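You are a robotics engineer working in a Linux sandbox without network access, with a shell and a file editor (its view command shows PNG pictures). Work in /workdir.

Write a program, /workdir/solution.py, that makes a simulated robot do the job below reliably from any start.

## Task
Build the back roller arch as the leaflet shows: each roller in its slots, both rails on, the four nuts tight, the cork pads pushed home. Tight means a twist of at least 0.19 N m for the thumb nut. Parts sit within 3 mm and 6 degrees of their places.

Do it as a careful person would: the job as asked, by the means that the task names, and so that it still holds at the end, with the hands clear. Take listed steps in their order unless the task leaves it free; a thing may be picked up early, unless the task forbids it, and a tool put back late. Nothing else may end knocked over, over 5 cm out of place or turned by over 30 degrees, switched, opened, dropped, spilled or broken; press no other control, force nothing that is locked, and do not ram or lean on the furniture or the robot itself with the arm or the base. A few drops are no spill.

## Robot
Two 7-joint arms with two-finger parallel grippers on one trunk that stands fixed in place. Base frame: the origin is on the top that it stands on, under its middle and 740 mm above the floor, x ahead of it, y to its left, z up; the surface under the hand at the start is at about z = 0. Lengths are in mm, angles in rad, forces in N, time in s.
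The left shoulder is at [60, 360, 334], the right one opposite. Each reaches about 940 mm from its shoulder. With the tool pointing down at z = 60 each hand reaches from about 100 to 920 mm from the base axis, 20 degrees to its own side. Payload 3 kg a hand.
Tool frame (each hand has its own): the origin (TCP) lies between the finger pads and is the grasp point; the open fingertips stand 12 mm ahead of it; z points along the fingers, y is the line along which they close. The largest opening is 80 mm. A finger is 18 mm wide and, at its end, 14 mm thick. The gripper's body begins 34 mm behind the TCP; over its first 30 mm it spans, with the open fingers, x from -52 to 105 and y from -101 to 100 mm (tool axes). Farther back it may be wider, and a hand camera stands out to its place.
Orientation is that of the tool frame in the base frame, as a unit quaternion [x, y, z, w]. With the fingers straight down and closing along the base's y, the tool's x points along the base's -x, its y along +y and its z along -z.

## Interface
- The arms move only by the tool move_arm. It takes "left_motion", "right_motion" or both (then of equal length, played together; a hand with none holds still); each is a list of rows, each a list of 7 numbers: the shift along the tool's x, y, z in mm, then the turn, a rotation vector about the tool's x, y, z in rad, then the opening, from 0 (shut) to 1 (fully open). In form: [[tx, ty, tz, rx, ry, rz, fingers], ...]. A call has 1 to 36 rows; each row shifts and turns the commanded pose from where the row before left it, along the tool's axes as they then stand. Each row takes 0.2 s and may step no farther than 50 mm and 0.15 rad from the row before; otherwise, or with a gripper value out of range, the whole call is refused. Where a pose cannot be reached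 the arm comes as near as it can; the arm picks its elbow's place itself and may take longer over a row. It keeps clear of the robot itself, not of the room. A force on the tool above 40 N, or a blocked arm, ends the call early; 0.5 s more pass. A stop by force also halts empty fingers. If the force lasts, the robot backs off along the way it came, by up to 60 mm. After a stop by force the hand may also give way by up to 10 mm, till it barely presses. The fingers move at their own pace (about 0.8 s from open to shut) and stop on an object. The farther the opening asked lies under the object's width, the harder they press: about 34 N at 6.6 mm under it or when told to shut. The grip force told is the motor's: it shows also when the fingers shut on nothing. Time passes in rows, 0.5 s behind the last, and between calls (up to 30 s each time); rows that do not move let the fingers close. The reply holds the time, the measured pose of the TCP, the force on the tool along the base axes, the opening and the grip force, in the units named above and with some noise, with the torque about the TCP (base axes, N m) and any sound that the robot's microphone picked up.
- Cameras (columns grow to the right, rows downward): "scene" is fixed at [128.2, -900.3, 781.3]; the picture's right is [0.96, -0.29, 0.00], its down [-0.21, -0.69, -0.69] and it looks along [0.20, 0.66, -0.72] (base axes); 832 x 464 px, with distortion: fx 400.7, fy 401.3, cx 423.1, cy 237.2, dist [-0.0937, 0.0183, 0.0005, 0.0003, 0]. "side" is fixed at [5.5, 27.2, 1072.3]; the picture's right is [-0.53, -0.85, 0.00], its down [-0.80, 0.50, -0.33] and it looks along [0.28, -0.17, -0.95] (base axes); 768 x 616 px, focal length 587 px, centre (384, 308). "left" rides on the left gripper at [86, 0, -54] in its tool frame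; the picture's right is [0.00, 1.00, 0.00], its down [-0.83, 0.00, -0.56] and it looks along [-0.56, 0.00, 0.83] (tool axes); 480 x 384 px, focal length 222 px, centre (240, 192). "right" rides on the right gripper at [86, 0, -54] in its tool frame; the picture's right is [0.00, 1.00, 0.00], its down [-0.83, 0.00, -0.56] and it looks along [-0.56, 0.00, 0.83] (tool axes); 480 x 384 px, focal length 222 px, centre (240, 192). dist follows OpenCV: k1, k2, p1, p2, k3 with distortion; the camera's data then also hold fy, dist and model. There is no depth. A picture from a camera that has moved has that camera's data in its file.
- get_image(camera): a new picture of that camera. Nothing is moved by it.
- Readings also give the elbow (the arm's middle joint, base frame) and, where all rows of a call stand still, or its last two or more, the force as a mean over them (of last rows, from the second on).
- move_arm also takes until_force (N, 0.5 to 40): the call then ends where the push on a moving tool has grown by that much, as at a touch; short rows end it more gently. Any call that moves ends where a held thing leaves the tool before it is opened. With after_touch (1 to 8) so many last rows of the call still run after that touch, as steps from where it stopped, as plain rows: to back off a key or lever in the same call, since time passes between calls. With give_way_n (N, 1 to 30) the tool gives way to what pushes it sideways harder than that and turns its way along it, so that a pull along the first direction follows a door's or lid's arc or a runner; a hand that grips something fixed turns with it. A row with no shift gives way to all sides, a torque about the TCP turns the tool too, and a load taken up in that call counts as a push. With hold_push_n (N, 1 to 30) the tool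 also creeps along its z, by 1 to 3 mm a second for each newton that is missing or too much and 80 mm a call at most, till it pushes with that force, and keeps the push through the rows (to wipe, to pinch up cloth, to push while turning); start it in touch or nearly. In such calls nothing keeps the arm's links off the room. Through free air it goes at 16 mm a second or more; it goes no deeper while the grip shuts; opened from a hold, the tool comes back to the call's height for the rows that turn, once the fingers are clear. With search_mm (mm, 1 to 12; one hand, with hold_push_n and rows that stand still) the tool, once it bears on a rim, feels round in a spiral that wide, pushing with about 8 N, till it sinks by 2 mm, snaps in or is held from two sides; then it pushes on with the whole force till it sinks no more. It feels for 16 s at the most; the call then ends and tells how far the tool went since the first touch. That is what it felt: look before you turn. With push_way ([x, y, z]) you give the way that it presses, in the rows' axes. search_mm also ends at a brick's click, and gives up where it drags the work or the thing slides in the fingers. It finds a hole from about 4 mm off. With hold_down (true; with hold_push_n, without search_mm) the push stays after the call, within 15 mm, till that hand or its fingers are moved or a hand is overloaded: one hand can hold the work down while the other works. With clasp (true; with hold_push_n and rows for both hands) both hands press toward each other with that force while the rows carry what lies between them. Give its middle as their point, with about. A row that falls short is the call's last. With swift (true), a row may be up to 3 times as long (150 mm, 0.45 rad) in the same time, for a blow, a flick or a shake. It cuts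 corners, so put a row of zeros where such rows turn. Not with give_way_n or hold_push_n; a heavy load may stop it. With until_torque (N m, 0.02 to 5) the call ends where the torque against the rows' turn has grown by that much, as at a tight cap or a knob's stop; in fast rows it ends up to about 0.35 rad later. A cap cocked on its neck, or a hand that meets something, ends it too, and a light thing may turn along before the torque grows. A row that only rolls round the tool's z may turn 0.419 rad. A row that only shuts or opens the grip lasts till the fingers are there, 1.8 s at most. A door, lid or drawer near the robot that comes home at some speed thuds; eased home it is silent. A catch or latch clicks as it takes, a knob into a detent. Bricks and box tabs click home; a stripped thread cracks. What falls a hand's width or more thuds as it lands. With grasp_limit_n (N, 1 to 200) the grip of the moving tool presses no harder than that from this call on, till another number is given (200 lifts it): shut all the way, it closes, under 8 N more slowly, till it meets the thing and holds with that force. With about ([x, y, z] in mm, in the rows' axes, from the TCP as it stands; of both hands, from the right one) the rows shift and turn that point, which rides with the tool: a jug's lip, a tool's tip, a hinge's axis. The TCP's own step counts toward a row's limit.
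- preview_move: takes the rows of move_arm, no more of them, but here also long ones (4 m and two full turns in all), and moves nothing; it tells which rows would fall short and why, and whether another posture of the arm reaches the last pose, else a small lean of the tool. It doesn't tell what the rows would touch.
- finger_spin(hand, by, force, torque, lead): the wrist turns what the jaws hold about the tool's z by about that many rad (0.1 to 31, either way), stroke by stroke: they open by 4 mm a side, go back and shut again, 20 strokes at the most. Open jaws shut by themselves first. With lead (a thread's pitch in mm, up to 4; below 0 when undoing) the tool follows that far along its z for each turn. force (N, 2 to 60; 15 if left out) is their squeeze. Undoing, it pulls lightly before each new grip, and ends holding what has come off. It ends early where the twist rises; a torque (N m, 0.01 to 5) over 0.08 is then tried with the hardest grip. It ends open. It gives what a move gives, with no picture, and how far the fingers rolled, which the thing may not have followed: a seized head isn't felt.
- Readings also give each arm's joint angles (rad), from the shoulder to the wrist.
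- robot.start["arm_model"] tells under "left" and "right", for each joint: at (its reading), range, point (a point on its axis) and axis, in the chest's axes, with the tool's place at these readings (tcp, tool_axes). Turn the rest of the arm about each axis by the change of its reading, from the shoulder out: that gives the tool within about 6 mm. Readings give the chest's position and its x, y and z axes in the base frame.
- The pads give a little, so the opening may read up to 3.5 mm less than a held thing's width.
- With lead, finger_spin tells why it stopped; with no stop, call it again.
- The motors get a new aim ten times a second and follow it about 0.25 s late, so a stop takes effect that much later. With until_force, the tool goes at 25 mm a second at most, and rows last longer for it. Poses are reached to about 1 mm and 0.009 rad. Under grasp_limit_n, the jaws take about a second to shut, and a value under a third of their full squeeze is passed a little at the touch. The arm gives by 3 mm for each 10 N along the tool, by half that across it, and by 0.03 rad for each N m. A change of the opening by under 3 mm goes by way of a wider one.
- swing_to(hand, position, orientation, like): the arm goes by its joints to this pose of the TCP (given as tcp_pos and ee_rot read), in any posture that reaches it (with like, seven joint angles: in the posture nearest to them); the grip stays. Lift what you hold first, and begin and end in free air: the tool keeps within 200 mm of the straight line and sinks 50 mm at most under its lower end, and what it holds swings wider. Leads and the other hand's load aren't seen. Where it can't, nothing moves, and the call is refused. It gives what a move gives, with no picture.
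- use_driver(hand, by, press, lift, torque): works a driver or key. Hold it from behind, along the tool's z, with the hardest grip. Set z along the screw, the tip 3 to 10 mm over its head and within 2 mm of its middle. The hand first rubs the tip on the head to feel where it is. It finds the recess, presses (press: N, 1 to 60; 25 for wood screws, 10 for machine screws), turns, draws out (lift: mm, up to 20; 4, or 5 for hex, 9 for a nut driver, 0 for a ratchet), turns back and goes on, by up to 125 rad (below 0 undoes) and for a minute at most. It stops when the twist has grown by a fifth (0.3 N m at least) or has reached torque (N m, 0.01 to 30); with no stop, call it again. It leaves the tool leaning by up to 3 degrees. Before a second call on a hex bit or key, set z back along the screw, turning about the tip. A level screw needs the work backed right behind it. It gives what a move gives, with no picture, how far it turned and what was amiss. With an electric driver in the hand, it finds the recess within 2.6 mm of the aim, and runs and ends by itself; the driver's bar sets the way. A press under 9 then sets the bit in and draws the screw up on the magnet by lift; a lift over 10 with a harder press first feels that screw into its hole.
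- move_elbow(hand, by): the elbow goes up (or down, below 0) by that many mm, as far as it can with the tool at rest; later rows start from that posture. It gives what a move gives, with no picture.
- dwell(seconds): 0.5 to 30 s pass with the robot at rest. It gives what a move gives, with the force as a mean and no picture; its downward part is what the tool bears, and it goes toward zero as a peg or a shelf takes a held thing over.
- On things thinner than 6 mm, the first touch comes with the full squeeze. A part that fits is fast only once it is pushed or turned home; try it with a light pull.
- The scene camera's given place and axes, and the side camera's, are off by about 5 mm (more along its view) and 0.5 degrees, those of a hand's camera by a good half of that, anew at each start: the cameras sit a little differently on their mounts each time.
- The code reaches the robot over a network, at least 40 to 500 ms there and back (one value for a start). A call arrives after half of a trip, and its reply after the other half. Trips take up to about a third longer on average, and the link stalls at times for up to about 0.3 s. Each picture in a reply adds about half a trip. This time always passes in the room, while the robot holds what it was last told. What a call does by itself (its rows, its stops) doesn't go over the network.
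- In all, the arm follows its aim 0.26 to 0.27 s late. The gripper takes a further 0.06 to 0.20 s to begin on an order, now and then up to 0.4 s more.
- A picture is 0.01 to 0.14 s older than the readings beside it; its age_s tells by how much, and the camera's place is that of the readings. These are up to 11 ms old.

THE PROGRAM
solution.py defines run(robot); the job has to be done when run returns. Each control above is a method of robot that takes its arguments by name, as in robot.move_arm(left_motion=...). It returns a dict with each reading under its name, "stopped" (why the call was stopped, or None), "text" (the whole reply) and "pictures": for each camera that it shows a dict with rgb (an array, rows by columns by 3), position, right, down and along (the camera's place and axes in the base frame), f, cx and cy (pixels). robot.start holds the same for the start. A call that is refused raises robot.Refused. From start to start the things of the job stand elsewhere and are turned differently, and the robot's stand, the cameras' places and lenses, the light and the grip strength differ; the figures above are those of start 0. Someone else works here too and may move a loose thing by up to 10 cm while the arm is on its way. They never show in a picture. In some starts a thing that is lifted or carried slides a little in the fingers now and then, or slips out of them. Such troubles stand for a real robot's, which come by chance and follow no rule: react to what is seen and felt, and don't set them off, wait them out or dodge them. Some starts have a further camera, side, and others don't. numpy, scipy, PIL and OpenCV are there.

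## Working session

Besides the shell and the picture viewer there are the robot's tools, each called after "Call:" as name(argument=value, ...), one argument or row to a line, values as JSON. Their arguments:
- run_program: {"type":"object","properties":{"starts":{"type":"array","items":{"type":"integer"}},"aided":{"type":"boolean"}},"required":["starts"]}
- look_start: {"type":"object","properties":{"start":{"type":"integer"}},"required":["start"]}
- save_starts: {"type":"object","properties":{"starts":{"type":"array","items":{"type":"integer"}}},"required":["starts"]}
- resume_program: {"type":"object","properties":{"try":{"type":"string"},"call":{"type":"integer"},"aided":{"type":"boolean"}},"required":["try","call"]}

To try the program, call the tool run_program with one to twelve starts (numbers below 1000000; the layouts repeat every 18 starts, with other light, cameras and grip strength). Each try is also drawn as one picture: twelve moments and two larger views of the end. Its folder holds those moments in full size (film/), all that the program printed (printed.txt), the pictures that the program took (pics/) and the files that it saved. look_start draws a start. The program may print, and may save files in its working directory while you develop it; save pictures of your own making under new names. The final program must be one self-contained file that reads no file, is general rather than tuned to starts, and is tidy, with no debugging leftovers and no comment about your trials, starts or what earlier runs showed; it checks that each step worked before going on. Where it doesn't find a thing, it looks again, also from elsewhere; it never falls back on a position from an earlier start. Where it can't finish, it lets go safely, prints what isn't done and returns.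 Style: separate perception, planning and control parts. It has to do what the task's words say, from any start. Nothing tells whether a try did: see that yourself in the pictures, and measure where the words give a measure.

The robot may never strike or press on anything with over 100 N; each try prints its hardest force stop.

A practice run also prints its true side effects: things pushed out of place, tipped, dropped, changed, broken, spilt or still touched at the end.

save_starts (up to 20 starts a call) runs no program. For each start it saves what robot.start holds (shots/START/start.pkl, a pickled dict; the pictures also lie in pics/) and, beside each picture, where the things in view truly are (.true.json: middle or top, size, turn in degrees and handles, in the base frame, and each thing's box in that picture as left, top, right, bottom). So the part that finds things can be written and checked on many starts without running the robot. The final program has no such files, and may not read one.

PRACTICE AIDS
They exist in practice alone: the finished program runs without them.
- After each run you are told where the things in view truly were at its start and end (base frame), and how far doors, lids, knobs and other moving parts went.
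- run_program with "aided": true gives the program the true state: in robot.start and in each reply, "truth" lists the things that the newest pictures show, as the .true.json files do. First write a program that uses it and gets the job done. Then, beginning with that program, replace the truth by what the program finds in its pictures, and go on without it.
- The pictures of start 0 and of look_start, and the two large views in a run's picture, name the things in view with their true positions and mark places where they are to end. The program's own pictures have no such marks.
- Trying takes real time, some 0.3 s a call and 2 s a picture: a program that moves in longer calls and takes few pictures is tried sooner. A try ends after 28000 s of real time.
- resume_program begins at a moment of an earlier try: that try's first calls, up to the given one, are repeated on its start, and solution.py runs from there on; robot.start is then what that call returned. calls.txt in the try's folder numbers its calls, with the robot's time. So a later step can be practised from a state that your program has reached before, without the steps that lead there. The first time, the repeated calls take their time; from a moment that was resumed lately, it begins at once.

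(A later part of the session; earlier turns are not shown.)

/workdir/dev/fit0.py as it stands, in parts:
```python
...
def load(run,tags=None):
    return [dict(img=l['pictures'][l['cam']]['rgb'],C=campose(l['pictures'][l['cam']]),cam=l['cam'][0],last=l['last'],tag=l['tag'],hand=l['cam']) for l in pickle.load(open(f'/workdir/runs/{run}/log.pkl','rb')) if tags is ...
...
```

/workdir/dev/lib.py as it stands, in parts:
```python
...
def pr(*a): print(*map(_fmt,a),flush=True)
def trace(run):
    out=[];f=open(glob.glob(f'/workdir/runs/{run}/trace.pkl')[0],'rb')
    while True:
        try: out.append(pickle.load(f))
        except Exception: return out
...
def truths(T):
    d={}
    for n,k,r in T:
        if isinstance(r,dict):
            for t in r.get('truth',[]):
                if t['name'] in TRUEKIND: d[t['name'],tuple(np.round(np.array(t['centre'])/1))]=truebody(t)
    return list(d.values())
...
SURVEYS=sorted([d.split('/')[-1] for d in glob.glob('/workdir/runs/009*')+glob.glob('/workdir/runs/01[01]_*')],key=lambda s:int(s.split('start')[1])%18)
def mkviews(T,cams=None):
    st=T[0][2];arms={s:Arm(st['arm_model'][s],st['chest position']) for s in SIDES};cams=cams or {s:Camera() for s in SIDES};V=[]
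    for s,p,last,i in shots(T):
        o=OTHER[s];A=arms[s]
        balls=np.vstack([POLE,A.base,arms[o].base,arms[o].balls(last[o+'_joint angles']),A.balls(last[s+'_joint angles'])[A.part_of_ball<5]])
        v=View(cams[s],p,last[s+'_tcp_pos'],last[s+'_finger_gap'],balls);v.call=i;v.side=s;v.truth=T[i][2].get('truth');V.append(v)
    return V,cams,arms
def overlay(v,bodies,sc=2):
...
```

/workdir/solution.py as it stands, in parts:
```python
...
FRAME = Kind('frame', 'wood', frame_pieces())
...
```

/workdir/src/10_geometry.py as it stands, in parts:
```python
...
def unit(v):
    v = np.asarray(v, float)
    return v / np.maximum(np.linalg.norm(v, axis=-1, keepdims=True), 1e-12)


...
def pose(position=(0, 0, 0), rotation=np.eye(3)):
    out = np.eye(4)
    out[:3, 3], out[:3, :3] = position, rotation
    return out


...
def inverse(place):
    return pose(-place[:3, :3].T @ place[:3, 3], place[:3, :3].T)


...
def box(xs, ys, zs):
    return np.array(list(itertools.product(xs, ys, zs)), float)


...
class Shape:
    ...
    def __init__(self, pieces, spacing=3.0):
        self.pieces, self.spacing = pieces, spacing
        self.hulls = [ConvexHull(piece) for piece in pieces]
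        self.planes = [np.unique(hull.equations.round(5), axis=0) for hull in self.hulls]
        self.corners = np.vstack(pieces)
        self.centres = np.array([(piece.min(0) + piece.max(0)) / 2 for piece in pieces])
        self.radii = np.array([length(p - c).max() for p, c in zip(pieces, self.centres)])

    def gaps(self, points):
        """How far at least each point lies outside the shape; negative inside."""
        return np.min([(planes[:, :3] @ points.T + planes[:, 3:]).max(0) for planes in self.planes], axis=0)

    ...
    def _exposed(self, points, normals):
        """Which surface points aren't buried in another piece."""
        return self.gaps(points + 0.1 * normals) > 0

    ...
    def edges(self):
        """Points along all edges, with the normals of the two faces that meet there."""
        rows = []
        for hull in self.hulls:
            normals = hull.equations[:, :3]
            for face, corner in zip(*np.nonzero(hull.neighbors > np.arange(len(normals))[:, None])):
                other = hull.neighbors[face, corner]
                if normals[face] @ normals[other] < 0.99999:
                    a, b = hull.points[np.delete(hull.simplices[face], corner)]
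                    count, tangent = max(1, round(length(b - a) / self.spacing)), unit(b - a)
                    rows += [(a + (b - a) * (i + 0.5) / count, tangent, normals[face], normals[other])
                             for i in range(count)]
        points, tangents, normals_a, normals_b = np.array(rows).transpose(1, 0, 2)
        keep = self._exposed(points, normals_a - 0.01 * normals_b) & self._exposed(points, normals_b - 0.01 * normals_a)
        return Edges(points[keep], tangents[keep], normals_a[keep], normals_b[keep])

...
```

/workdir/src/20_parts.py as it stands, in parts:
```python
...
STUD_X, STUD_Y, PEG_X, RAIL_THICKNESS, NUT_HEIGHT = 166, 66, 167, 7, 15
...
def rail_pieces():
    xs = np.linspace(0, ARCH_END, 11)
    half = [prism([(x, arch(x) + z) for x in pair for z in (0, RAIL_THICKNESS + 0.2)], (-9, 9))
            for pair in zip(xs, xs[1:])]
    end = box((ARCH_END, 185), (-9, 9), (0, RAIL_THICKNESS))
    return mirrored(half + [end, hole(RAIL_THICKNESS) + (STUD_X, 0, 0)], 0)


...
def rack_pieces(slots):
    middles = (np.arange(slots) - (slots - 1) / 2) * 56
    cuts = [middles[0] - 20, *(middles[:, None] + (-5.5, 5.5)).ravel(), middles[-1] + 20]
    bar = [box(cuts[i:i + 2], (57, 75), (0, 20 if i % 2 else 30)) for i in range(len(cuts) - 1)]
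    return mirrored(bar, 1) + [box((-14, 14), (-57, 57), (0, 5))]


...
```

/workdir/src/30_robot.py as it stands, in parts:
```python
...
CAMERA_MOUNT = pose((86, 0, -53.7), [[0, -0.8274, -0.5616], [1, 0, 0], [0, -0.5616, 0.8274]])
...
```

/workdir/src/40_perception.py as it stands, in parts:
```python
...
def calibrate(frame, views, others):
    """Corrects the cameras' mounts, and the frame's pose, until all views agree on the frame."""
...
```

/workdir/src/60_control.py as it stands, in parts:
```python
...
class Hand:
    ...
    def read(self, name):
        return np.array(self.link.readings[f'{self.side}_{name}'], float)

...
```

```bash
cd /workdir && cat src/50_planning.py src/60_control.py dev/trace.py dev/survey_run.py
```

```text
# ======================================================================================
# Planning: postures, paths and viewpoints
# ======================================================================================

ARM_MARGIN, TRAVEL_MARGIN = 12.0, 20.0


class Obstacles:
    """All that stands on the table, as a cloud of points, and the table top itself."""

    def __init__(self, clouds):
        self.points = np.vstack([[(0, 0, -FAR)], *clouds])
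        self.tree = cKDTree(self.points, balanced_tree=False)

    def gaps(self, points, reach=FAR):
        """How far each point is from the nearest obstacle, the table aside, up to a reach."""
        return np.minimum(self.tree.query(points, distance_upper_bound=reach)[0], reach)

    def hand_gap(self, tool, opening, reach=FAR):
        """How far the hand is from the nearest obstacle, the table aside, up to a reach."""
        hand, gap = hand_shape(round(opening)), reach
        near = self.points[self.points[:, 2] > hand_floor(tool, opening) - reach]
        near = apply(inverse(tool), near[np.abs(near[:, 1] - tool[1, 3]) < 180 + reach]).T
        for piece, planes in zip(hand.pieces, hand.planes):
            some = near
            for axis, (low, high) in enumerate(zip(piece.min(0) - gap, piece.max(0) + gap)):
                some = some[:, (some[axis] > low) & (some[axis] < high)]
            gap = (planes[:, :3] @ some + planes[:, 3:]).max(0).min(initial=gap)
            if gap < 0:
                break
        return gap


def hand_floor(tool, opening):
    """The height of the hand's lowest point."""
    return apply(tool, hand_shape(round(opening)).corners)[:, 2].min()


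def ball_gaps(these, those):
    """The least gap between two sets of balls, each (..., count, 4)."""
    these, those = these[..., :, None, :], those[..., None, :, :]
    return (length(these[..., :3] - those[..., :3]) - these[..., 3] - those[..., 3]).min((-1, -2))


class ArmPlanner:
    """Finds postures and paths for one arm while the other one stands still."""

    def __init__(self, arm, joints, obstacles, other_arm, other_joints):
        self.arm, self.joints, self.obstacles = arm, joints, obstacles
        self.rest_of_robot = np.vstack([POLE, other_arm.base, other_arm.balls(other_joints) + (0, 0, 0, 16)])

    def arm_gaps(self, postures):
        """For each posture, how near the arm comes to the robot, and its links to the room."""
        balls, part = self.arm.balls(postures), self.arm.part_of_ball
        links, outer = balls[:, (part >= 2) & (part < 7)], balls[:, part >= 4]
        to_room = np.minimum(self.obstacles.gaps(links[..., :3], 60 + FAR), links[..., 2]) - links[..., 3]
        return np.min([to_room.min(1), ball_gaps(balls[:, part >= 1], self.rest_of_robot),
                       ball_gaps(outer, self.arm.base), ball_gaps(outer, balls[:, part <= 1]),
                       ball_gaps(balls[:, part == 7], balls[:, part == 4])], axis=0)

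    def strain(self, postures):
        """How awkward postures are: near a joint's end, or with elbow or wrist turned over."""
        room = np.minimum(postures - self.arm.low, self.arm.high - postures)
        cramped = np.maximum(0, 1 - room / (0.3, 0.3, 0.3, 0.05, 0.3, 0.2, 0.25))
        stretched = np.maximum(0, 0.9 - postures[..., 3])
        return 3 * dot(cramped, cramped) + 20 * stretched ** 2 + postures ** 2 @ (0.25, 0, 0.6, 0, 0.4, 0, 0)

    def posture(self, tool, near=None, within=np.inf, pull=0.5):
        """The best free posture for a tool pose and its cost, or None. Postures close to near are preferred."""
        near = self.joints if near is None else near
        postures = self.arm.postures(tool)
        travel = np.abs(postures - near).max(1, initial=0)
        postures, costs = postures[travel < within], (self.strain(postures) + pull * travel)[travel < within]
        order = np.argsort(costs)
        for batch in (order[:2], order[2:32:3], order[32::6]):
            free = batch[self.arm_gaps(postures[batch]) > ARM_MARGIN] if len(batch) else batch
            if len(free):
                return postures[free[0]], costs[free[0]]
        return None

    def path_is_free(self, start, goal, opening, load):
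        """Whether the joints can go straight from start to goal, with load (points in the tool frame) in hand."""
        postures = np.linspace(start, goal, 2 + int(np.abs(goal - start).max() / 0.035))
        arm_gaps = self.arm_gaps(postures)
        if arm_gaps.min() < min(ARM_MARGIN, arm_gaps[0], arm_gaps[-1]) - 1:
            return False
        tools = self.arm.tool(postures)
        points = tools[:, :3, 3]
        if (points[:, 2].min() < points[[0, -1], 2].min() - 40
                or length(points - np.linspace(points[0], points[-1], len(points))).max() > 170):
            return False

        def gap(tool):
            carried = apply(tool, load)
            return min(self.obstacles.hand_gap(tool, opening), hand_floor(tool, opening),
                       self.obstacles.gaps(carried).min(initial=FAR), carried[:, 2].min(initial=FAR))

        needed = np.minimum(*(gap(tools[end]) - 3 + 0.1 * length(points - points[end]) for end in (0, -1)))
        return all(gap(tool) > min(need, TRAVEL_MARGIN) for tool, need in zip(tools, needed))

    def waypoints(self, goal, random):
        """Postures by way of which the arm might get to the goal: above both ends, between them and at random."""
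        found = []
        for share, lift in itertools.product((0, 0.25, 0.5, 0.75, 1), (0, 50, 110, 220)):
            near = self.joints + share * (goal - self.joints)
            choice = self.posture(shift(z=lift) @ self.arm.tool(near), near, pull=3)
            if choice:
                found.append(choice[0])
        centres = self.joints + random.random((150, 1)) * (goal - self.joints)
        scattered = np.clip(centres + random.normal(0, 0.6, (150, 7)), self.arm.low + 0.1, self.arm.high - 0.1)
        tools = self.arm.tool(scattered)
        sensible = (self.arm_gaps(scattered) > FAR - 1) & (tools[:, 2, 3] > 100) & (tools[:, 2, 2] < -0.3)
        return found + list(scattered[sensible][:40])

    def route(self, goal, opening, load, barred, random):
        """The postures of a short free path to the goal, or None. No leg of it heads for a barred posture first."""
        def usable(a, b):
            return (not (a is self.joints and any(np.abs(b - posture).max() < 0.05 for posture in barred))
                    and self.path_is_free(a, b, opening, load))

        def effort(a, b):
            return 0.5 + length((a - b) * (1, 1.3, 0.8, 1, 0.5, 0.5, 0.4))

        if usable(self.joints, goal):
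            return [goal]
        nodes = [self.joints, goal] + self.waypoints(goal, random)
        queue, reached = [(0.0, 0.0, [0])], set()
        while queue:
            _, spent, path = heapq.heappop(queue)
            here = path[-1]
            if here in reached or (here and not usable(nodes[path[-2]], nodes[here])):
                continue
            if here == 1:
                return [nodes[i] for i in path[1:]]
            reached.add(here)
            for i in set(range(len(nodes))) - reached:
                cost = spent + effort(nodes[here], nodes[i])
                heapq.heappush(queue, (cost + (effort(nodes[i], goal) if i != 1 else 0), cost, path + [i]))
        return None

    def viewpoints(self, target, distance, opening, unlike=(), slants=(0, 22, 40)):
        """Tool poses with postures from which the hand's camera sees the target, the handiest first.

        They differ as far as is easy from the tool poses in unlike. A slant is the view's angle from straight down.
        """
        sight = unit((-0.41, 0, 0.912))
        found = []
        for yaw, slant in itertools.product(range(0, 360, 30), slants):
            tool = turn(z=yaw) @ turn(y=24 - slant) @ DOWN
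            tool[:3, 3] = target - apply(tool, distance * sight + CAMERA_MOUNT[:3, 3])
            if min(hand_floor(tool, opening), self.obstacles.hand_gap(tool, opening)) < FAR:
                continue
            choice = self.posture(tool)
            if choice:
                line = np.linspace(target, apply(tool, CAMERA_MOUNT[:3, 3]), 20)[2:]
                robot = np.vstack([self.rest_of_robot, self.arm.base, self.arm.balls(choice[0])[self.arm.part_of_ball < 5]])
                hidden = ball_gaps(np.c_[line, np.zeros(len(line))], robot) < 5 or self.obstacles.gaps(line[4:]).min() < 10
                alike = sum(max(0, 1 - difference(tool, other)[1] / 100) for other in unlike)
                found.append((choice[1] + 6 * alike + 20 * hidden, len(found), tool, choice[0]))
        return [(tool, joints) for _, _, tool, joints in sorted(found)]


# ======================================================================================
# Control
# ======================================================================================

class Link:
    """The calls to the robot, and its newest readings."""

    def __init__(self, robot):
        self.robot, self.readings = robot, robot.start

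    def call(self, name, **arguments):
        """Runs one control; False if it was refused."""
        try:
            self.readings = getattr(self.robot, name)(**arguments)
        except self.robot.Refused as refusal:
            note('REFUSED', name, refusal)  # dev
            return False
        return True


class Hand:
    """Drives one arm and its gripper. It keeps track of the commanded pose, from which rows are counted."""

    def __init__(self, link, side):
        self.link, self.side = link, side
        self.aim, self.opening = self.tool, min(self.gap, WIDEST)

    def read(self, name):
        return np.array(self.link.readings[f'{self.side}_{name}'], float)

    @property
    def tool(self):
        return pose(self.read('tcp_pos'), Rotation.from_quat(self.read('ee_rot')).as_matrix())

    @property
    def joints(self):
        return self.read('joint angles')

    @property
    def gap(self):
        return float(self.read('finger_gap'))

    @property
    def twist(self):
        """The torque in N m that resists a turn about the tool's z."""
        return -self.read('wrist_torque') @ self.tool[:3, 2]

    def row(self, step=(0, 0, 0), rotation=(0, 0, 0)):
        return [*map(float, step), *map(float, rotation), self.opening / WIDEST]

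    def rows_to(self, target, step=40.0, turn_step=0.14):
        """The rows of a straight move; the aim goes on to the target."""
        way, rotation = target[:3, 3] - self.aim[:3, 3], rotation_between(self.aim, target)
        count = int(max(length(way) / step, length(rotation) / turn_step)) + 1
        rows = [self.row(way @ between(self.aim, target, i / count)[:3, :3] / count, rotation / count)
                for i in range(count)]
        self.aim = target
        return rows

    def play(self, rows, **options):
        """Runs rows; True if they ran to their end."""
        for first in range(0, len(rows), 36):
            done = self.link.call('move_arm', **{f'{self.side}_motion': rows[first:first + 36]}, **options)
            if not done or self.link.readings['stopped'] or 'reach' in self.link.readings['text']:
                self.aim = self.tool
                return False
        return True

    def move(self, target, step=40.0, **options):
        """Goes straight to a pose; True if it got there."""
        return self.play(self.rows_to(target, step), **options)

    def rest(self, rows=1):
        self.play([self.row()] * rows)

    def open_to(self, opening):
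        if opening != self.opening:
            self.opening = opening
            self.rest()

    def swing(self, target, joints):
        """Goes by the joints to a pose, in the given posture; False if the robot declines."""
        done = self.link.call('swing_to', hand=self.side, position=target[:3, 3].tolist(), like=joints.tolist(),
                              orientation=Rotation.from_matrix(target[:3, :3]).as_quat().tolist())
        if done:
            self.aim = self.tool if self.link.readings['stopped'] else target
        return done

    def picture(self):
        """A picture from this hand's camera, once the arm has settled."""
        self.rest()
        return self.link.robot.get_image(camera=self.side)['pictures'][self.side]



# ---- development wrapper (not part of the final program) ----
import pickle as _pickle, time as _time, traceback as _tb
np.set_printoptions(precision=2, suppress=True, linewidth=200)
_LOG = open('log.txt', 'w'); _NOW = [0.0, 0]
def _fmt(a):
    if isinstance(a, np.ndarray) and a.shape == (4, 4):
        return '<%.1f %.1f %.1f|%.1f %.1f %.1f>' % (*a[:3, 3], *Rotation.from_matrix(a[:3, :3] @ (DOWN[:3, :3] if a[2, 2] < -0.2 else np.eye(3))).as_euler('ZYX', degrees=True))
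    if isinstance(a, Body): return a.kind.name + _fmt(a.pose)
    if isinstance(a, (float, np.floating)): return '%.2f' % a
    if isinstance(a, (list, tuple)): return '[' + ' '.join(map(_fmt, a)) + ']'
    return str(a)
def note(*a): print('%.0f #%d' % tuple(_NOW), *map(_fmt, a), file=_LOG, flush=True)
class _Traced:
    def __init__(s, robot):
        s.r = robot; s.start = robot.start; s.Refused = robot.Refused; s.f = open('trace.pkl', 'wb'); s.c = open('moves.txt', 'w')
        _pickle.dump(('start', {}, {k: v for k, v in robot.start.items() if k != 'pictures'}), s.f)
    def __getattr__(s, name):
        def call(**k):
            _NOW[1] += 1; t0 = _time.time()
            try: r = getattr(s.r, name)(**k)
            except s.r.Refused as e:
                _pickle.dump((name, k, str(e)), s.f); raise
            keep = dict(r)
            if name == 'get_image':
                keep['pictures'] = {c: dict(p, rgb=cv2.imencode('.png', p['rgb'])[1]) for c, p in r['pictures'].items()}
            elif 't' in r:
                _NOW[0] = r['t']; h = k.get('hand') or ('left' if 'left_motion' in k else 'right')
                say = [l for l in r['text'].split('\n') if not l.startswith(('left_', 'right_', 'chest', 't:', 'left joints', 'right joints', 'stops so', 'truth'))]
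                print('%.0f #%d' % tuple(_NOW), name[:5], h[0], len(k.get(h + '_motion', [])), _fmt(pose(r[h + '_tcp_pos'], Rotation.from_quat(r[h + '_ee_rot']).as_matrix())), 'F', r[h + '_force'], 'M', r[h + '_wrist_torque'], 'gap', r[h + '_finger_gap'], '%.1fs' % (_time.time() - t0), *[x[:130] for x in say], file=s.c, flush=True)
            _pickle.dump((name, k, keep), s.f); s.f.flush()
            return r
        return call
_run = run
def run(robot):
    t0, c0 = _time.time(), _time.process_time()
    try: _run(_Traced(robot))
    except Exception:
        note(_tb.format_exc()); raise
    finally: note('real', _time.time() - t0, 'cpu', _time.process_time() - c0)

def run(robot):
    link = Link(robot); hands = {s: Hand(link, s) for s in SIDES}
    arms = {s: Arm(robot.start['arm_model'][s], robot.start['chest position']) for s in SIDES}
    g = np.mgrid[-100:900:20, -1100:900:20].reshape(2, -1).T
    lid = np.c_[g, np.interp(g[:, 0], (440, 660, 680), (100, 400, 900))]
    obs = Obstacles([lid]); rnd = np.random.default_rng(0)
    other = dict(left='right', right='left')
    def planner(s): return ArmPlanner(arms[s], hands[s].joints, obs, arms[other[s]], hands[other[s]].joints)
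    def travel(s, tool, joints):
        barred = []
        for _ in range(6):
            path = planner(s).route(joints, 80, np.zeros((0, 3)), barred, rnd)
            if path is None: note('no route'); continue
            for q in path:
                if not hands[s].swing(tool if q is joints else arms[s].tool(q), q): barred.append(q); break
            else: return True
    def park(s):
        tool = shift(300, 640 if s == 'left' else -680, 330) @ turn(z=45 if s == 'left' else -45) @ DOWN
        travel(s, tool, planner(s).posture(tool)[0])
    def look(s, target, dist, unlike=(), slants=(0, 22, 40)):
        for tool, joints in planner(s).viewpoints(np.array(target, float), dist, 80, unlike, slants)[:3]:
            if travel(s, tool, joints):
                note('look', s, target, tool, joints); hands[s].picture(); return tool
        note('no view', target); return np.eye(4)
    frame = [t for t in robot.start['truth'] if t['name'] == 'arch frame'][0]['centre']
    for h in hands.values():
        t = h.tool; t[0, 3] = min(t[0, 3], 400); t[2, 3] = 350; h.move(t)
    park('right')
    for s, spots in (('left', [(340, 480), (380, 240), (380, 0), (150, 0)]), ('right', [(150, -680), (380, -740), (380, -490), (380, -240)])):
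        for x, y in spots: look(s, (x, y, 0), 400, slants=(0, 10))
        seen = []
        for dist in (300, 230, 230): seen.append(look(s, frame, dist, seen, (15, 30)))
        park(s)
```

```bash
cd /workdir && cat dev/lib.py dev/t11.py tmp/mont.py
```

```text
import os
os.environ['OMP_NUM_THREADS']='1';os.environ['OPENBLAS_NUM_THREADS']='1'
import glob,sys,pickle,time,json
sys.path.insert(0,'/workdir/tmp')
from mont import mont
for _f in sorted(glob.glob('/workdir/src/*.py')): exec(compile(open(_f).read(),_f,'exec'))
np.set_printoptions(precision=2,suppress=True,linewidth=170)
VERBOSE=[False]
def _fmt(a):
    if isinstance(a, np.ndarray) and a.shape == (4, 4):
        return '<%.1f %.1f %.1f|%.1f %.1f %.1f>' % (*a[:3, 3], *Rotation.from_matrix(a[:3, :3] @ (DOWN[:3, :3] if a[2, 2] < -0.2 else np.eye(3))).as_euler('ZYX', degrees=True))
    if isinstance(a, Body): return a.kind.name + _fmt(a.pose)
    if isinstance(a, (float, np.floating)): return '%.2f' % a
    if isinstance(a, (list, tuple)): return '[' + ' '.join(map(_fmt, a)) + ']'
    return str(a)
def note(*a):
    if VERBOSE[0]: print(*map(_fmt,a))
def pr(*a): print(*map(_fmt,a),flush=True)
def trace(run):
    out=[];f=open(glob.glob(f'/workdir/runs/{run}/trace.pkl')[0],'rb')
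    while True:
        try: out.append(pickle.load(f))
        except Exception: return out
OTHER=dict(left='right',right='left')
TRUEKIND={'arch frame':FRAME,'smooth roller':SMOOTH,'ridged roller':RIDGED,'ball roller':BALL,'curved rail':RAIL,'cork pad':PAD,'thumb nut':NUT}
def truebody(t):
    k=TRUEKIND[t['name']];T=turn(z=t['yaw']+(90 if k in ROLLERS or k is PAD else 0));T[:3,3]=t['centre']-k.middle
    return Body(k,T)
def truths(T):
    d={}
    for n,k,r in T:
        if isinstance(r,dict):
            for t in r.get('truth',[]):
                if t['name'] in TRUEKIND: d[t['name'],tuple(np.round(np.array(t['centre'])/1))]=truebody(t)
    return list(d.values())
def shots(T):
    out=[];last=T[0][2]
    for i,(n,k,r) in enumerate(T):
        if n=='get_image':
            p=dict(r['pictures'][k['camera']]);p['rgb']=cv2.imdecode(p['rgb'],1);out.append((k['camera'],p,last,i))
        elif isinstance(r,dict) and 't' in r: last=r
    return out
SURVEYS=sorted([d.split('/')[-1] for d in glob.glob('/workdir/runs/009*')+glob.glob('/workdir/runs/01[01]_*')],key=lambda s:int(s.split('start')[1])%18)
def mkviews(T,cams=None):
    st=T[0][2];arms={s:Arm(st['arm_model'][s],st['chest position']) for s in SIDES};cams=cams or {s:Camera() for s in SIDES};V=[]
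    for s,p,last,i in shots(T):
        o=OTHER[s];A=arms[s]
        balls=np.vstack([POLE,A.base,arms[o].base,arms[o].balls(last[o+'_joint angles']),A.balls(last[s+'_joint angles'])[A.part_of_ball<5]])
        v=View(cams[s],p,last[s+'_tcp_pos'],last[s+'_finger_gap'],balls);v.call=i;v.side=s;v.truth=T[i][2].get('truth');V.append(v)
    return V,cams,arms
def overlay(v,bodies,sc=2):
    im=cv2.resize(v.image[...,::-1].astype(np.uint8),None,fx=sc,fy=sc,interpolation=cv2.INTER_CUBIC)
    for b in bodies:
        some=outline(b,v,[o for o in bodies if o is not b])
        if len(some)<1: continue
        m=match_edges(b,v,some,1.5)
        for q,d,w in zip(v.project(m.points),m.offsets,m.weights):
            cv2.circle(im,tuple((((q+.5)*sc-.5)*16).round().astype(int)),8,(0,255,0) if w>0.2 and abs(d)<0.6 else (0,0,255),-1,16,4)
    return im
cv2.setNumThreads(1)
from lib import *
VERBOSE[0]=len(sys.argv)==2
for i in map(int,sys.argv[1:]):
    run=SURVEYS[i];T=trace(run);B=truths(T);t0=time.time();V,cams,arms=mkviews(T)
    known=search(FRAME,V,[],1);calibrate(known[0],V,[]);note(time.time()-t0)
    out=[]
    for k,n in((LEAFLET,1),(BALL,2),(SMOOTH,2),(RIDGED,3),(RACKS[0],1),(RACKS[1],1),(RAIL,2),(PAD,2),(NUT,4)):
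        f=search(k,V,known,n);known+=f;note(k.name,time.time()-t0)
        out.append(k.name[:4]+('!!' if len(f)<n else '')+' '+' '.join('%.2f'%b.merit[0]+('/%.1f'%min(length(o.middle-b.middle) for o in B if o.kind is k) if k in TRUEKIND.values() else '') for b in f))
    print(i,'%.2f/%.1f'%(known[0].merit[0],min(length(o.middle-known[0].middle) for o in B)),*out,'%.0fs'%(time.time()-t0),flush=True)
    pickle.dump(([(b.kind.name,b.pose) for b in known],{s:cams[s].mount for s in SIDES}),open(f'/workdir/tmp/scene{i}.pkl','wb'))
if VERBOSE[0]: mont([overlay(V[j],known,1.7) for j in(2,5,9,11)],'/workdir/tmp/m.png',2)
import sys,cv2,numpy as np
def mont(ims,out,cols=4,scale=1.0,labels=None):
    ims=[cv2.resize(i,None,fx=scale,fy=scale,interpolation=cv2.INTER_CUBIC if scale>1 else cv2.INTER_AREA) for i in ims]
    H=max(i.shape[0] for i in ims);W=max(i.shape[1] for i in ims)
    ims=[cv2.copyMakeBorder(i,0,H-i.shape[0],0,W-i.shape[1],0) for i in ims]
    for k,i in enumerate(ims): cv2.putText(i,str(labels[k] if labels else k),(4,16),0,0.5,(0,255,255),1)
    while len(ims)%cols: ims.append(ims[0]*0)
    cv2.imwrite(out,np.vstack([np.hstack(ims[k:k+cols]) for k in range(0,len(ims),cols)]))
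if __name__=='__main__':
    fs=sys.argv[4:]
    mont([cv2.imread(f) for f in fs],sys.argv[1],int(sys.argv[2]),float(sys.argv[3]),[f.split('/')[-1] for f in fs])
```

View /workdir/start0/pics/000_side.png

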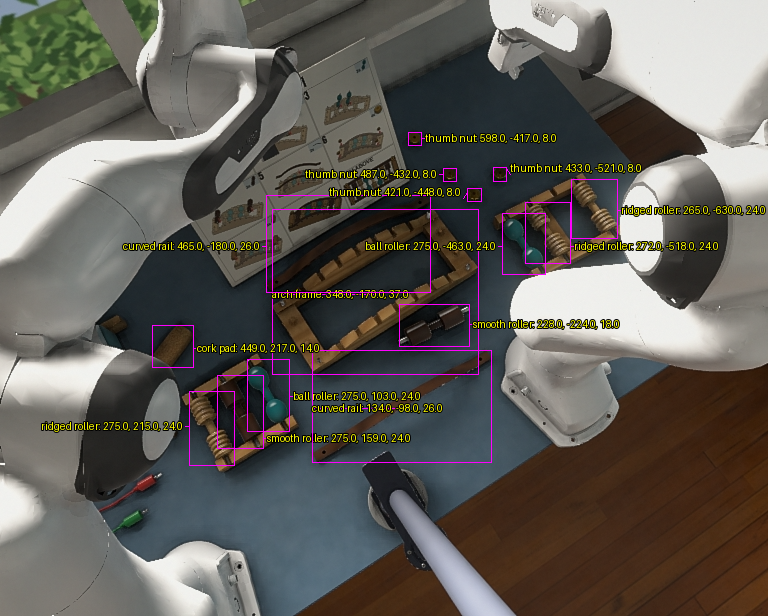

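View /workdir/start0/pics/000_scene.png

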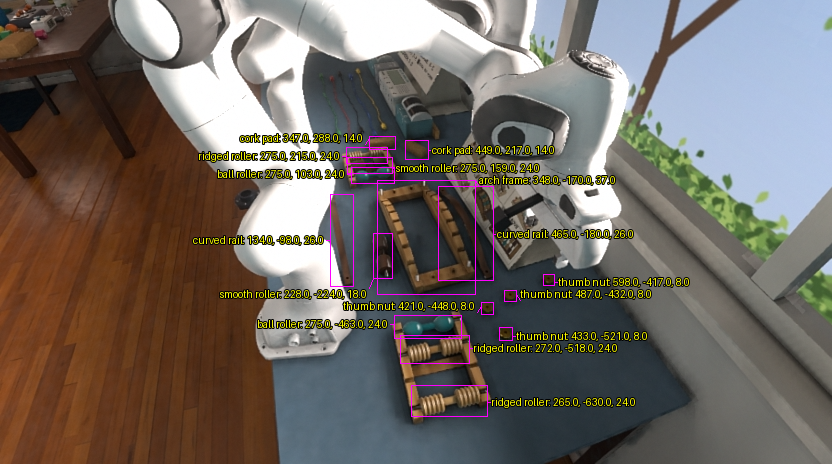

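```bash
cd /workdir && cat start0/pics/000_side.true.json 2>/dev/null | head -c 1500; ls shots/0 shots/0/pics; python3 -c "
import json
d=json.load(open('shots/0/pics/000_scene.true.json'))
print(type(d)); 
for t in (d if isinstance(d,list) else d.get('things',d)): print(t)
" | cut -c1-260
```

```text
shots/0:
pics
start.pkl

shots/0/pics:
000_left.json
000_left.png
000_left.true.json
000_right.json
000_right.png
000_right.true.json
000_scene.json
000_scene.png
000_scene.true.json
000_side.json
000_side.png
000_side.true.json
<class 'dict'>
{'name': 'arch frame', 'centre': [348.0, -170.0, 37.0], 'size': [370.0, 150.0, 75.0], 'yaw': -88.0, 'tilt': 0, 'foot_top_z': [0.0, 75.0], 'box': [377, 180, 475, 294]}
{'name': 'smooth roller', 'centre': [275.0, 159.0, 24.0], 'size': [36.0, 148.0, 36.0], 'yaw': -90.0, 'tilt': 0, 'foot_top_z': [6.0, 42.0], 'box': [347, 157, 392, 173]}
{'name': 'ridged roller', 'centre': [275.0, 215.0, 24.0], 'size': [36.0, 148.0, 36.0], 'yaw': -90.0, 'tilt': 0, 'foot_top_z': [6.0, 42.0], 'box': [346, 147, 387, 163]}
{'name': 'ball roller', 'centre': [275.0, -463.0, 24.0], 'size': [35.0, 148.0, 35.0], 'yaw': -94.0, 'tilt': 0, 'foot_top_z': [6.0, 42.0], 'box': [394, 315, 461, 338]}
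{'name': 'ridged roller', 'centre': [272.0, -518.0, 24.0], 'size': [36.0, 148.0, 36.0], 'yaw': -94.0, 'tilt': 0, 'foot_top_z': [6.0, 42.0], 'box': [400, 335, 469, 363]}
{'name': 'ball roller', 'centre': [275.0, 103.0, 24.0], 'size': [35.0, 148.0, 35.0], 'yaw': -90.0, 'tilt': 0, 'foot_top_z': [6.0, 42.0], 'box': [351, 167, 394, 183]}
{'name': 'ridged roller', 'centre': [265.0, -630.0, 24.0], 'size': [36.0, 148.0, 36.0], 'yaw': -94.0, 'tilt': 0, 'foot_top_z': [6.0, 42.0], 'box': [411, 385, 487, 416]}
{'name': 'smooth roller', 'centre': [228.0, -224.0, 18.0], 'size': [36.0, 148.0, 36.0], 'yaw': 175.0, 'tilt': 0, 'foot_top_z': [0.0, 36.0], 'box': [373, 233, 392, 278]}
{'name': 'curved rail', 'centre': [134.0, -98.0, 26.0], 'size': [370.0, 18.0, 53.0], 'yaw': -91.0, 'tilt': 0, 'foot_top_z': [0.0, 53.0], 'box': [330, 194, 353, 286]}
{'name': 'cork pad', 'centre': [347.0, 288.0, 14.0], 'size': [34.0, 92.0, 28.0], 'yaw': 86.0, 'tilt': 0, 'foot_top_z': [0.0, 28.0], 'box': [369, 136, 395, 149]}
{'name': 'curved rail', 'centre': [465.0, -180.0, 26.0], 'size': [370.0, 18.0, 53.0], 'yaw': -90.0, 'tilt': 0, 'foot_top_z': [0.0, 53.0], 'box': [438, 186, 493, 280]}
{'name': 'cork pad', 'centre': [449.0, 217.0, 14.0], 'size': [34.0, 92.0, 28.0], 'yaw': 26.0, 'tilt': 0, 'foot_top_z': [0.0, 28.0], 'box': [405, 140, 428, 159]}
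{'name': 'thumb nut', 'centre': [421.0, -448.0, 8.0], 'size': [26.0, 26.0, 15.0], 'yaw': 95.0, 'tilt': 0, 'foot_top_z': [0.0, 15.0], 'box': [481, 302, 493, 314]}
{'name': 'thumb nut', 'centre': [433.0, -521.0, 8.0], 'size': [26.0, 26.0, 15.0], 'yaw': 73.0, 'tilt': 0, 'foot_top_z': [0.0, 15.0], 'box': [499, 327, 512, 340]}
{'name': 'thumb nut', 'centre': [598.0, -417.0, 8.0], 'size': [26.0, 26.0, 15.0], 'yaw': -152.0, 'tilt': 0, 'foot_top_z': [0.0, 15.0], 'box': [543, 274, 554, 285]}
{'name': 'thumb nut', 'centre': [487.0, -432.0, 8.0], 'size': [26.0, 26.0, 15.0], 'yaw': -139.0, 'tilt': 0, 'foot_top_z': [0.0, 15.0], 'box': [504, 290, 516, 301]}
```

```bash
cd /workdir && python3 - <<'E'
import re
p='src/10_geometry.py';s=open(p).read()
s=s.replace("np.unique(hull.equations.round(5), axis=0)","np.unique(hull.equations.round(7), axis=0)")
s=s.replace("return self.gaps(points + 0.1 * normals) > 0","return self.gaps(points + 0.005 * normals) > 0")
s=s.replace("""        keep = self._exposed(points, normals_a - 0.01 * normals_b) & self._exposed(points, normals_b - 0.01 * normals_a)
""","""        keep = np.all([self._exposed(points - 0.03 * unit(np.cross(np.cross(own, other), own)), own)
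                       for own, other in ((normals_a, normals_b), (normals_b, normals_a))], axis=0)
""")
open(p,'w').write(s)
p='src/20_parts.py';s=open(p).read()
s=s.replace("(0, RAIL_THICKNESS + 0.2)","(0, RAIL_THICKNESS)").replace("box((-14, 14), (-57, 57), (0, 5))","box((-10, 10), (-57, 57), (0, 5))")
open(p,'w').write(s)
E
cd dev && python3 t11.py 3 | tail -70
```

```text
   cand frame<325.7 -177.3 0.0|89.6 0.0 -0.0> score 0.54 sup 0.16 col 0.73 spr 0.06
   cand frame<320.8 -60.4 0.0|90.8 0.0 -0.0> score 0.34 sup 0.12 col 0.32 spr 0.09
   cand frame<321.5 -104.1 -0.0|91.3 -0.0 -0.0> score 0.34 sup 0.12 col 0.31 spr 0.08
   cand frame<321.8 -82.9 -0.0|91.1 -0.0 -0.0> score 0.34 sup 0.07 col 0.29 spr 0.09
   cand frame<323.8 -289.1 0.0|90.7 -0.0 -0.0> score 0.30 sup 0.10 col 0.38 spr 0.09
2.41
   cand leaflet<520.5 -145.9 -0.0|1.3 -0.0 0.0> score 0.79 sup 0.90 col 0.83 spr 0.26
   cand leaflet<779.2 -707.7 -0.0|-179.4 -0.0 -0.0> score 0.71 sup 0.02 col None spr 1.87
   cand leaflet<777.9 -728.4 0.0|179.9 -0.0 -0.0> score 0.71 sup 0.02 col None spr 2.00
   cand leaflet<778.6 244.5 0.0|178.9 0.0 0.0> score 0.70 sup 0.15 col None spr 1.26
   cand leaflet<775.3 -534.0 -0.0|-177.8 -0.0 0.0> score 0.69 sup 0.20 col None spr 0.76
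leaflet 3.93
   cand ball roller<269.5 -403.9 24.2|0.3 -0.0 0.0> score 0.76 sup 0.48 col 0.82 spr 0.39
   cand ball roller<181.7 58.9 23.8|0.4 -0.0 -0.0> score 0.71 sup 0.65 col 0.86 spr 0.31
   cand ball roller<94.4 -1041.8 18.4|12.6 0.0 -0.0> score 0.46 sup 0.10 col 0.53 spr 1.26
   cand ball roller<42.2 -1052.6 13.6|-0.2 -0.0 0.0> score 0.44 sup 0.11 col 0.60 spr 1.55
   cand ball roller<439.1 386.7 15.8|87.2 -0.0 0.0> score 0.39 sup 0.25 col 0.80 spr 0.69
   cand ball roller<445.7 343.8 15.5|98.2 -0.0 0.0> score 0.37 sup 0.21 col 0.88 spr 0.62
ball roller 4.52
   cand smooth roller<355.1 134.2 17.9|96.9 0.0 -0.0> score 0.62 sup 0.39 col 0.86 spr 0.29
   cand smooth roller<334.2 -633.2 18.2|1.0 0.0 -0.0> score 0.50 sup 0.58 col 0.83 spr 0.24
   cand smooth roller<477.7 -108.8 23.9|97.2 -0.0 0.0> score 0.42 sup 0.10 col 0.69 spr 0.86
   cand smooth roller<477.7 -138.4 21.8|97.9 -0.0 0.0> score 0.42 sup 0.04 col 0.67 spr 1.00
   cand smooth roller<476.3 -250.1 16.3|88.9 -0.0 -0.0> score 0.41 sup 0.04 col 0.66 spr 1.08
   cand smooth roller<477.8 -182.3 23.1|97.0 -0.0 0.0> score 0.40 sup 0.03 col 0.69 spr 0.82
smooth roller 5.07
   cand ridged roller<285.7 236.8 18.2|85.9 -0.0 -0.0> score 0.69 sup 0.63 col 0.91 spr 0.12
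   cand ridged roller<248.7 123.3 17.7|92.1 -0.0 -0.0> score 0.50 sup 0.23 col 0.74 spr 0.39
   cand ridged roller<344.3 -342.3 17.9|2.6 -0.0 -0.0> score 0.48 sup 0.19 col 0.95 spr 0.53
   cand ridged roller<341.5 -20.3 23.8|0.2 0.0 0.0> score 0.48 sup 0.22 col 0.92 spr 0.36
   cand ridged roller<311.0 -22.2 27.2|-2.8 0.0 -0.0> score 0.48 sup 0.15 col 0.92 spr 0.40
   cand ridged roller<245.6 97.1 20.0|81.1 0.0 0.0> score 0.47 sup 0.17 col 0.66 spr 0.42
   cand ridged roller<310.8 -341.5 21.1|8.7 0.0 0.0> score 0.47 sup 0.16 col 0.89 spr 0.40
ridged roller 5.81
   cand long rack<270.1 -488.4 0.0|90.2 -0.0 -0.0> score 0.65 sup 0.50 col 0.93 spr 0.09
   cand long rack<270.2 -526.6 0.0|90.3 -0.0 0.0> score 0.45 sup 0.10 col 0.61 spr 0.17
   cand long rack<181.4 117.2 -0.0|90.3 0.0 -0.0> score 0.45 sup 0.22 col 0.48 spr 0.16
   cand long rack<270.3 -569.6 0.0|90.3 -0.0 0.0> score 0.41 sup 0.24 col 0.60 spr 0.16
   cand long rack<181.3 169.1 0.0|90.2 0.0 -0.0> score 0.29 sup 0.13 col 0.45 spr 0.22
long rack 6.52
   cand short rack<181.5 115.7 0.0|90.2 -0.0 -0.0> score 0.54 sup 0.41 col 0.97 spr 0.13
   cand short rack<468.6 119.1 -0.0|11.5 -0.0 0.0> score 0.29 sup 0.21 col 0.53 spr 0.20
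   cand short rack<49.4 140.5 0.0|90.3 -0.0 0.0> score 0.27 sup 0.08 col 0.46 spr 0.51
   cand short rack<181.6 69.2 0.0|90.1 -0.0 0.0> score 0.26 sup 0.16 col 0.48 spr 0.21
   cand short rack<508.9 221.0 0.0|119.9 0.0 0.0> score 0.25 sup 0.10 col 0.33 spr 0.29
short rack 7.13
   cand rail<470.6 -205.4 0.0|87.2 0.0 0.0> score 0.95 sup 0.73 col 0.97 spr 0.14
   cand rail<197.6 -176.7 0.0|93.6 -0.0 -0.0> score 0.78 sup 0.73 col 0.95 spr 0.11
   cand rail<-49.6 -665.2 0.0|91.7 0.0 -0.0> score 0.49 sup 0.08 col 0.93 spr 1.39
   cand rail<-55.4 -790.6 0.0|88.5 -0.0 -0.0> score 0.36 sup 0.06 col 0.46 spr 1.23
   cand rail<-49.8 -139.9 -0.0|91.6 0.0 -0.0> score 0.36 sup 0.12 col 0.88 spr 1.37
   cand rail<-49.3 -192.4 0.0|92.1 0.0 -0.0> score 0.35 sup 0.13 col 0.60 spr 1.43
rail 8.09
   cand cork pad<464.7 167.2 -0.0|103.1 -0.0 -0.0> score 0.80 sup 0.69 col 0.98 spr 0.38
   cand cork pad<452.4 48.2 0.0|4.2 -0.0 0.0> score 0.78 sup 0.73 col 1.00 spr 0.21
   cand cork pad<294.1 -14.1 0.0|176.9 -0.0 0.0> score 0.52 sup 0.78 col 0.99 spr 0.51
   cand cork pad<296.2 -350.0 0.0|8.6 -0.0 0.0> score 0.52 sup 0.47 col 0.99 spr 0.59
   cand cork pad<357.6 -351.3 0.0|176.6 -0.0 -0.0> score 0.51 sup 0.74 col 1.00 spr 0.60
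   cand cork pad<337.5 -14.6 0.0|0.8 0.0 -0.0> score 0.51 sup 0.95 col 0.99 spr 8.01
cork pad 8.57
   cand thumb nut<598.0 -406.4 0.0|2.1 -0.0 0.0> score 0.80 sup 0.67 col 0.92 spr 0.22
   cand thumb nut<589.0 -458.6 0.0|0.9 0.0 0.0> score 0.79 sup 0.68 col 0.96 spr 0.20
   cand thumb nut<423.4 -452.6 -0.0|-0.5 0.0 0.0> score 0.78 sup 0.62 col 0.91 spr 0.15
   cand thumb nut<416.2 -505.5 -0.0|0.0 0.0 0.0> score 0.74 sup 0.68 col 0.95 spr 0.18
   cand thumb nut<373.7 400.8 0.0|0.2 0.0 -0.0> score 0.71 sup 0.23 col 0.82 spr 0.33
   cand thumb nut<367.8 673.3 -0.0|0.0 0.0 0.0> score 0.32 sup 0.22 col 0.42 spr 0.77
   cand thumb nut<375.6 446.4 -0.0|-0.1 -0.0 0.0> score 0.31 sup 0.20 col 0.44 spr 0.42
   cand thumb nut<377.5 555.4 0.0|-0.5 0.0 -0.0> score 0.30 sup 0.17 col 0.39 spr 0.53
thumb nut 9.00
3 0.70/1.7 leaf 1.69 ball 1.37/0.4 1.24/0.5 smoo 1.08/0.8 1.00/0.9 ridg!! 1.31/0.4 0.73/119.7 long 1.14 shor!!  rail 1.68/0.5 1.51/0.8 cork 1.51/0.9 1.49/0.4 thum 1.48/0.6 1.48/0.6 1.42/0.7 1.40/0.8 9s
```

View /workdir/tmp/m.png

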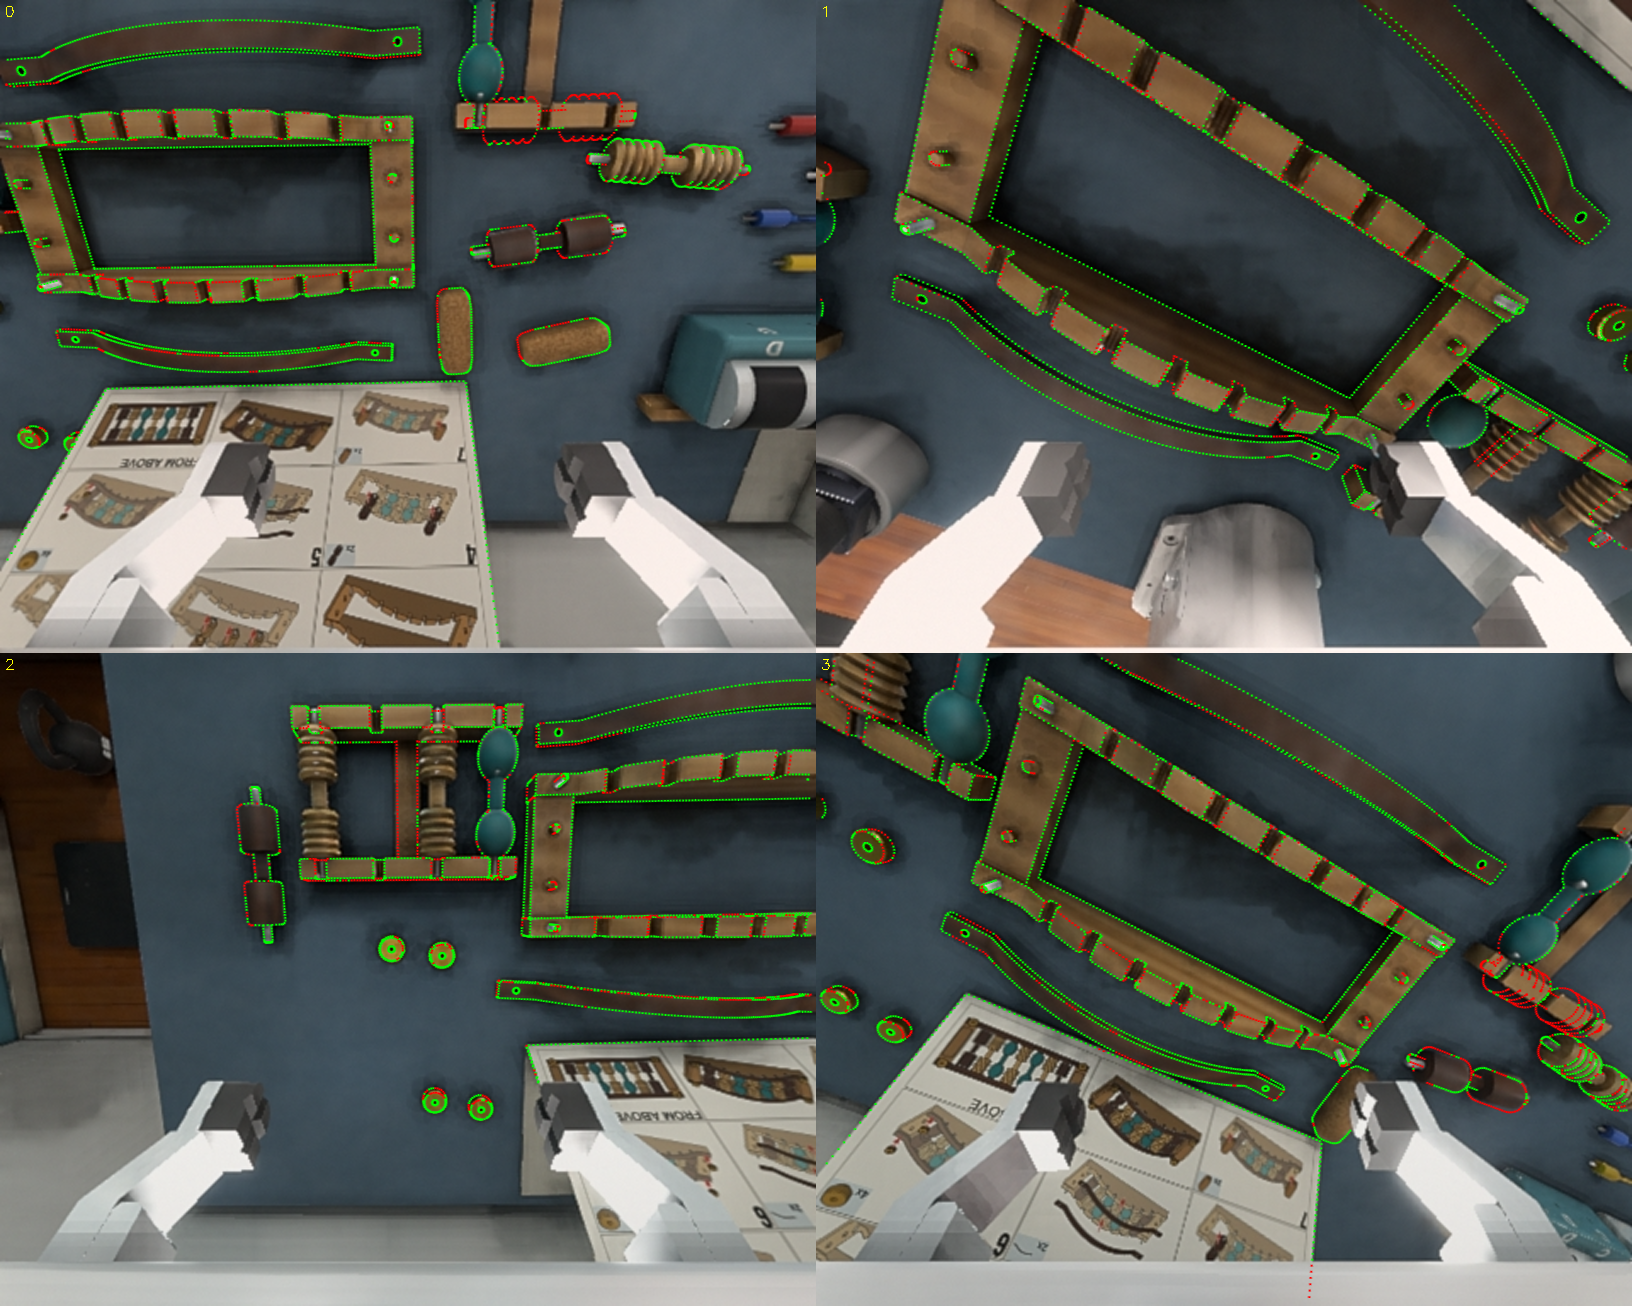

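```bash
cd /workdir/dev && cat > t12.py <<'E'
from lib import *
i=3;run=SURVEYS[i];T=trace(run);B=truths(T);V,cams,arms=mkviews(T)
f=[b for b in B if b.kind is FRAME][0];f.pose[2,3]=0;pr(f)
calibrate(f,V,[]);pr(f,[inverse(CAMERA_MOUNT)@c.mount for c in cams.values()])
calibrate(f,V,[]);pr(f,[inverse(CAMERA_MOUNT)@c.mount for c in cams.values()])
pr(fit(FRAME,f.pose,V,[]))
a=overlay(V[5],[f],5)[0:1300,150:1900];cv2.imwrite('/workdir/tmp/m.png',a)
E
python3 t12.py
```

```text
frame<326.0 -182.0 0.0|-89.0 0.0 0.0>
frame<325.4 -182.7 -0.0|-89.3 -0.0 -0.0> [<-2.2 -1.6 -2.8|-0.0 0.0 0.2> <1.4 0.0 -8.2|-0.0 -0.0 0.0>]
frame<325.4 -182.7 -0.0|-89.3 -0.0 -0.0> [<-2.2 -1.6 -2.8|-0.0 0.0 0.2> <1.4 0.0 -8.2|-0.0 -0.0 0.0>]
[frame<325.4 -182.7 -0.0|-89.3 -0.0 -0.0> 0.65 0.96 0.03]
```

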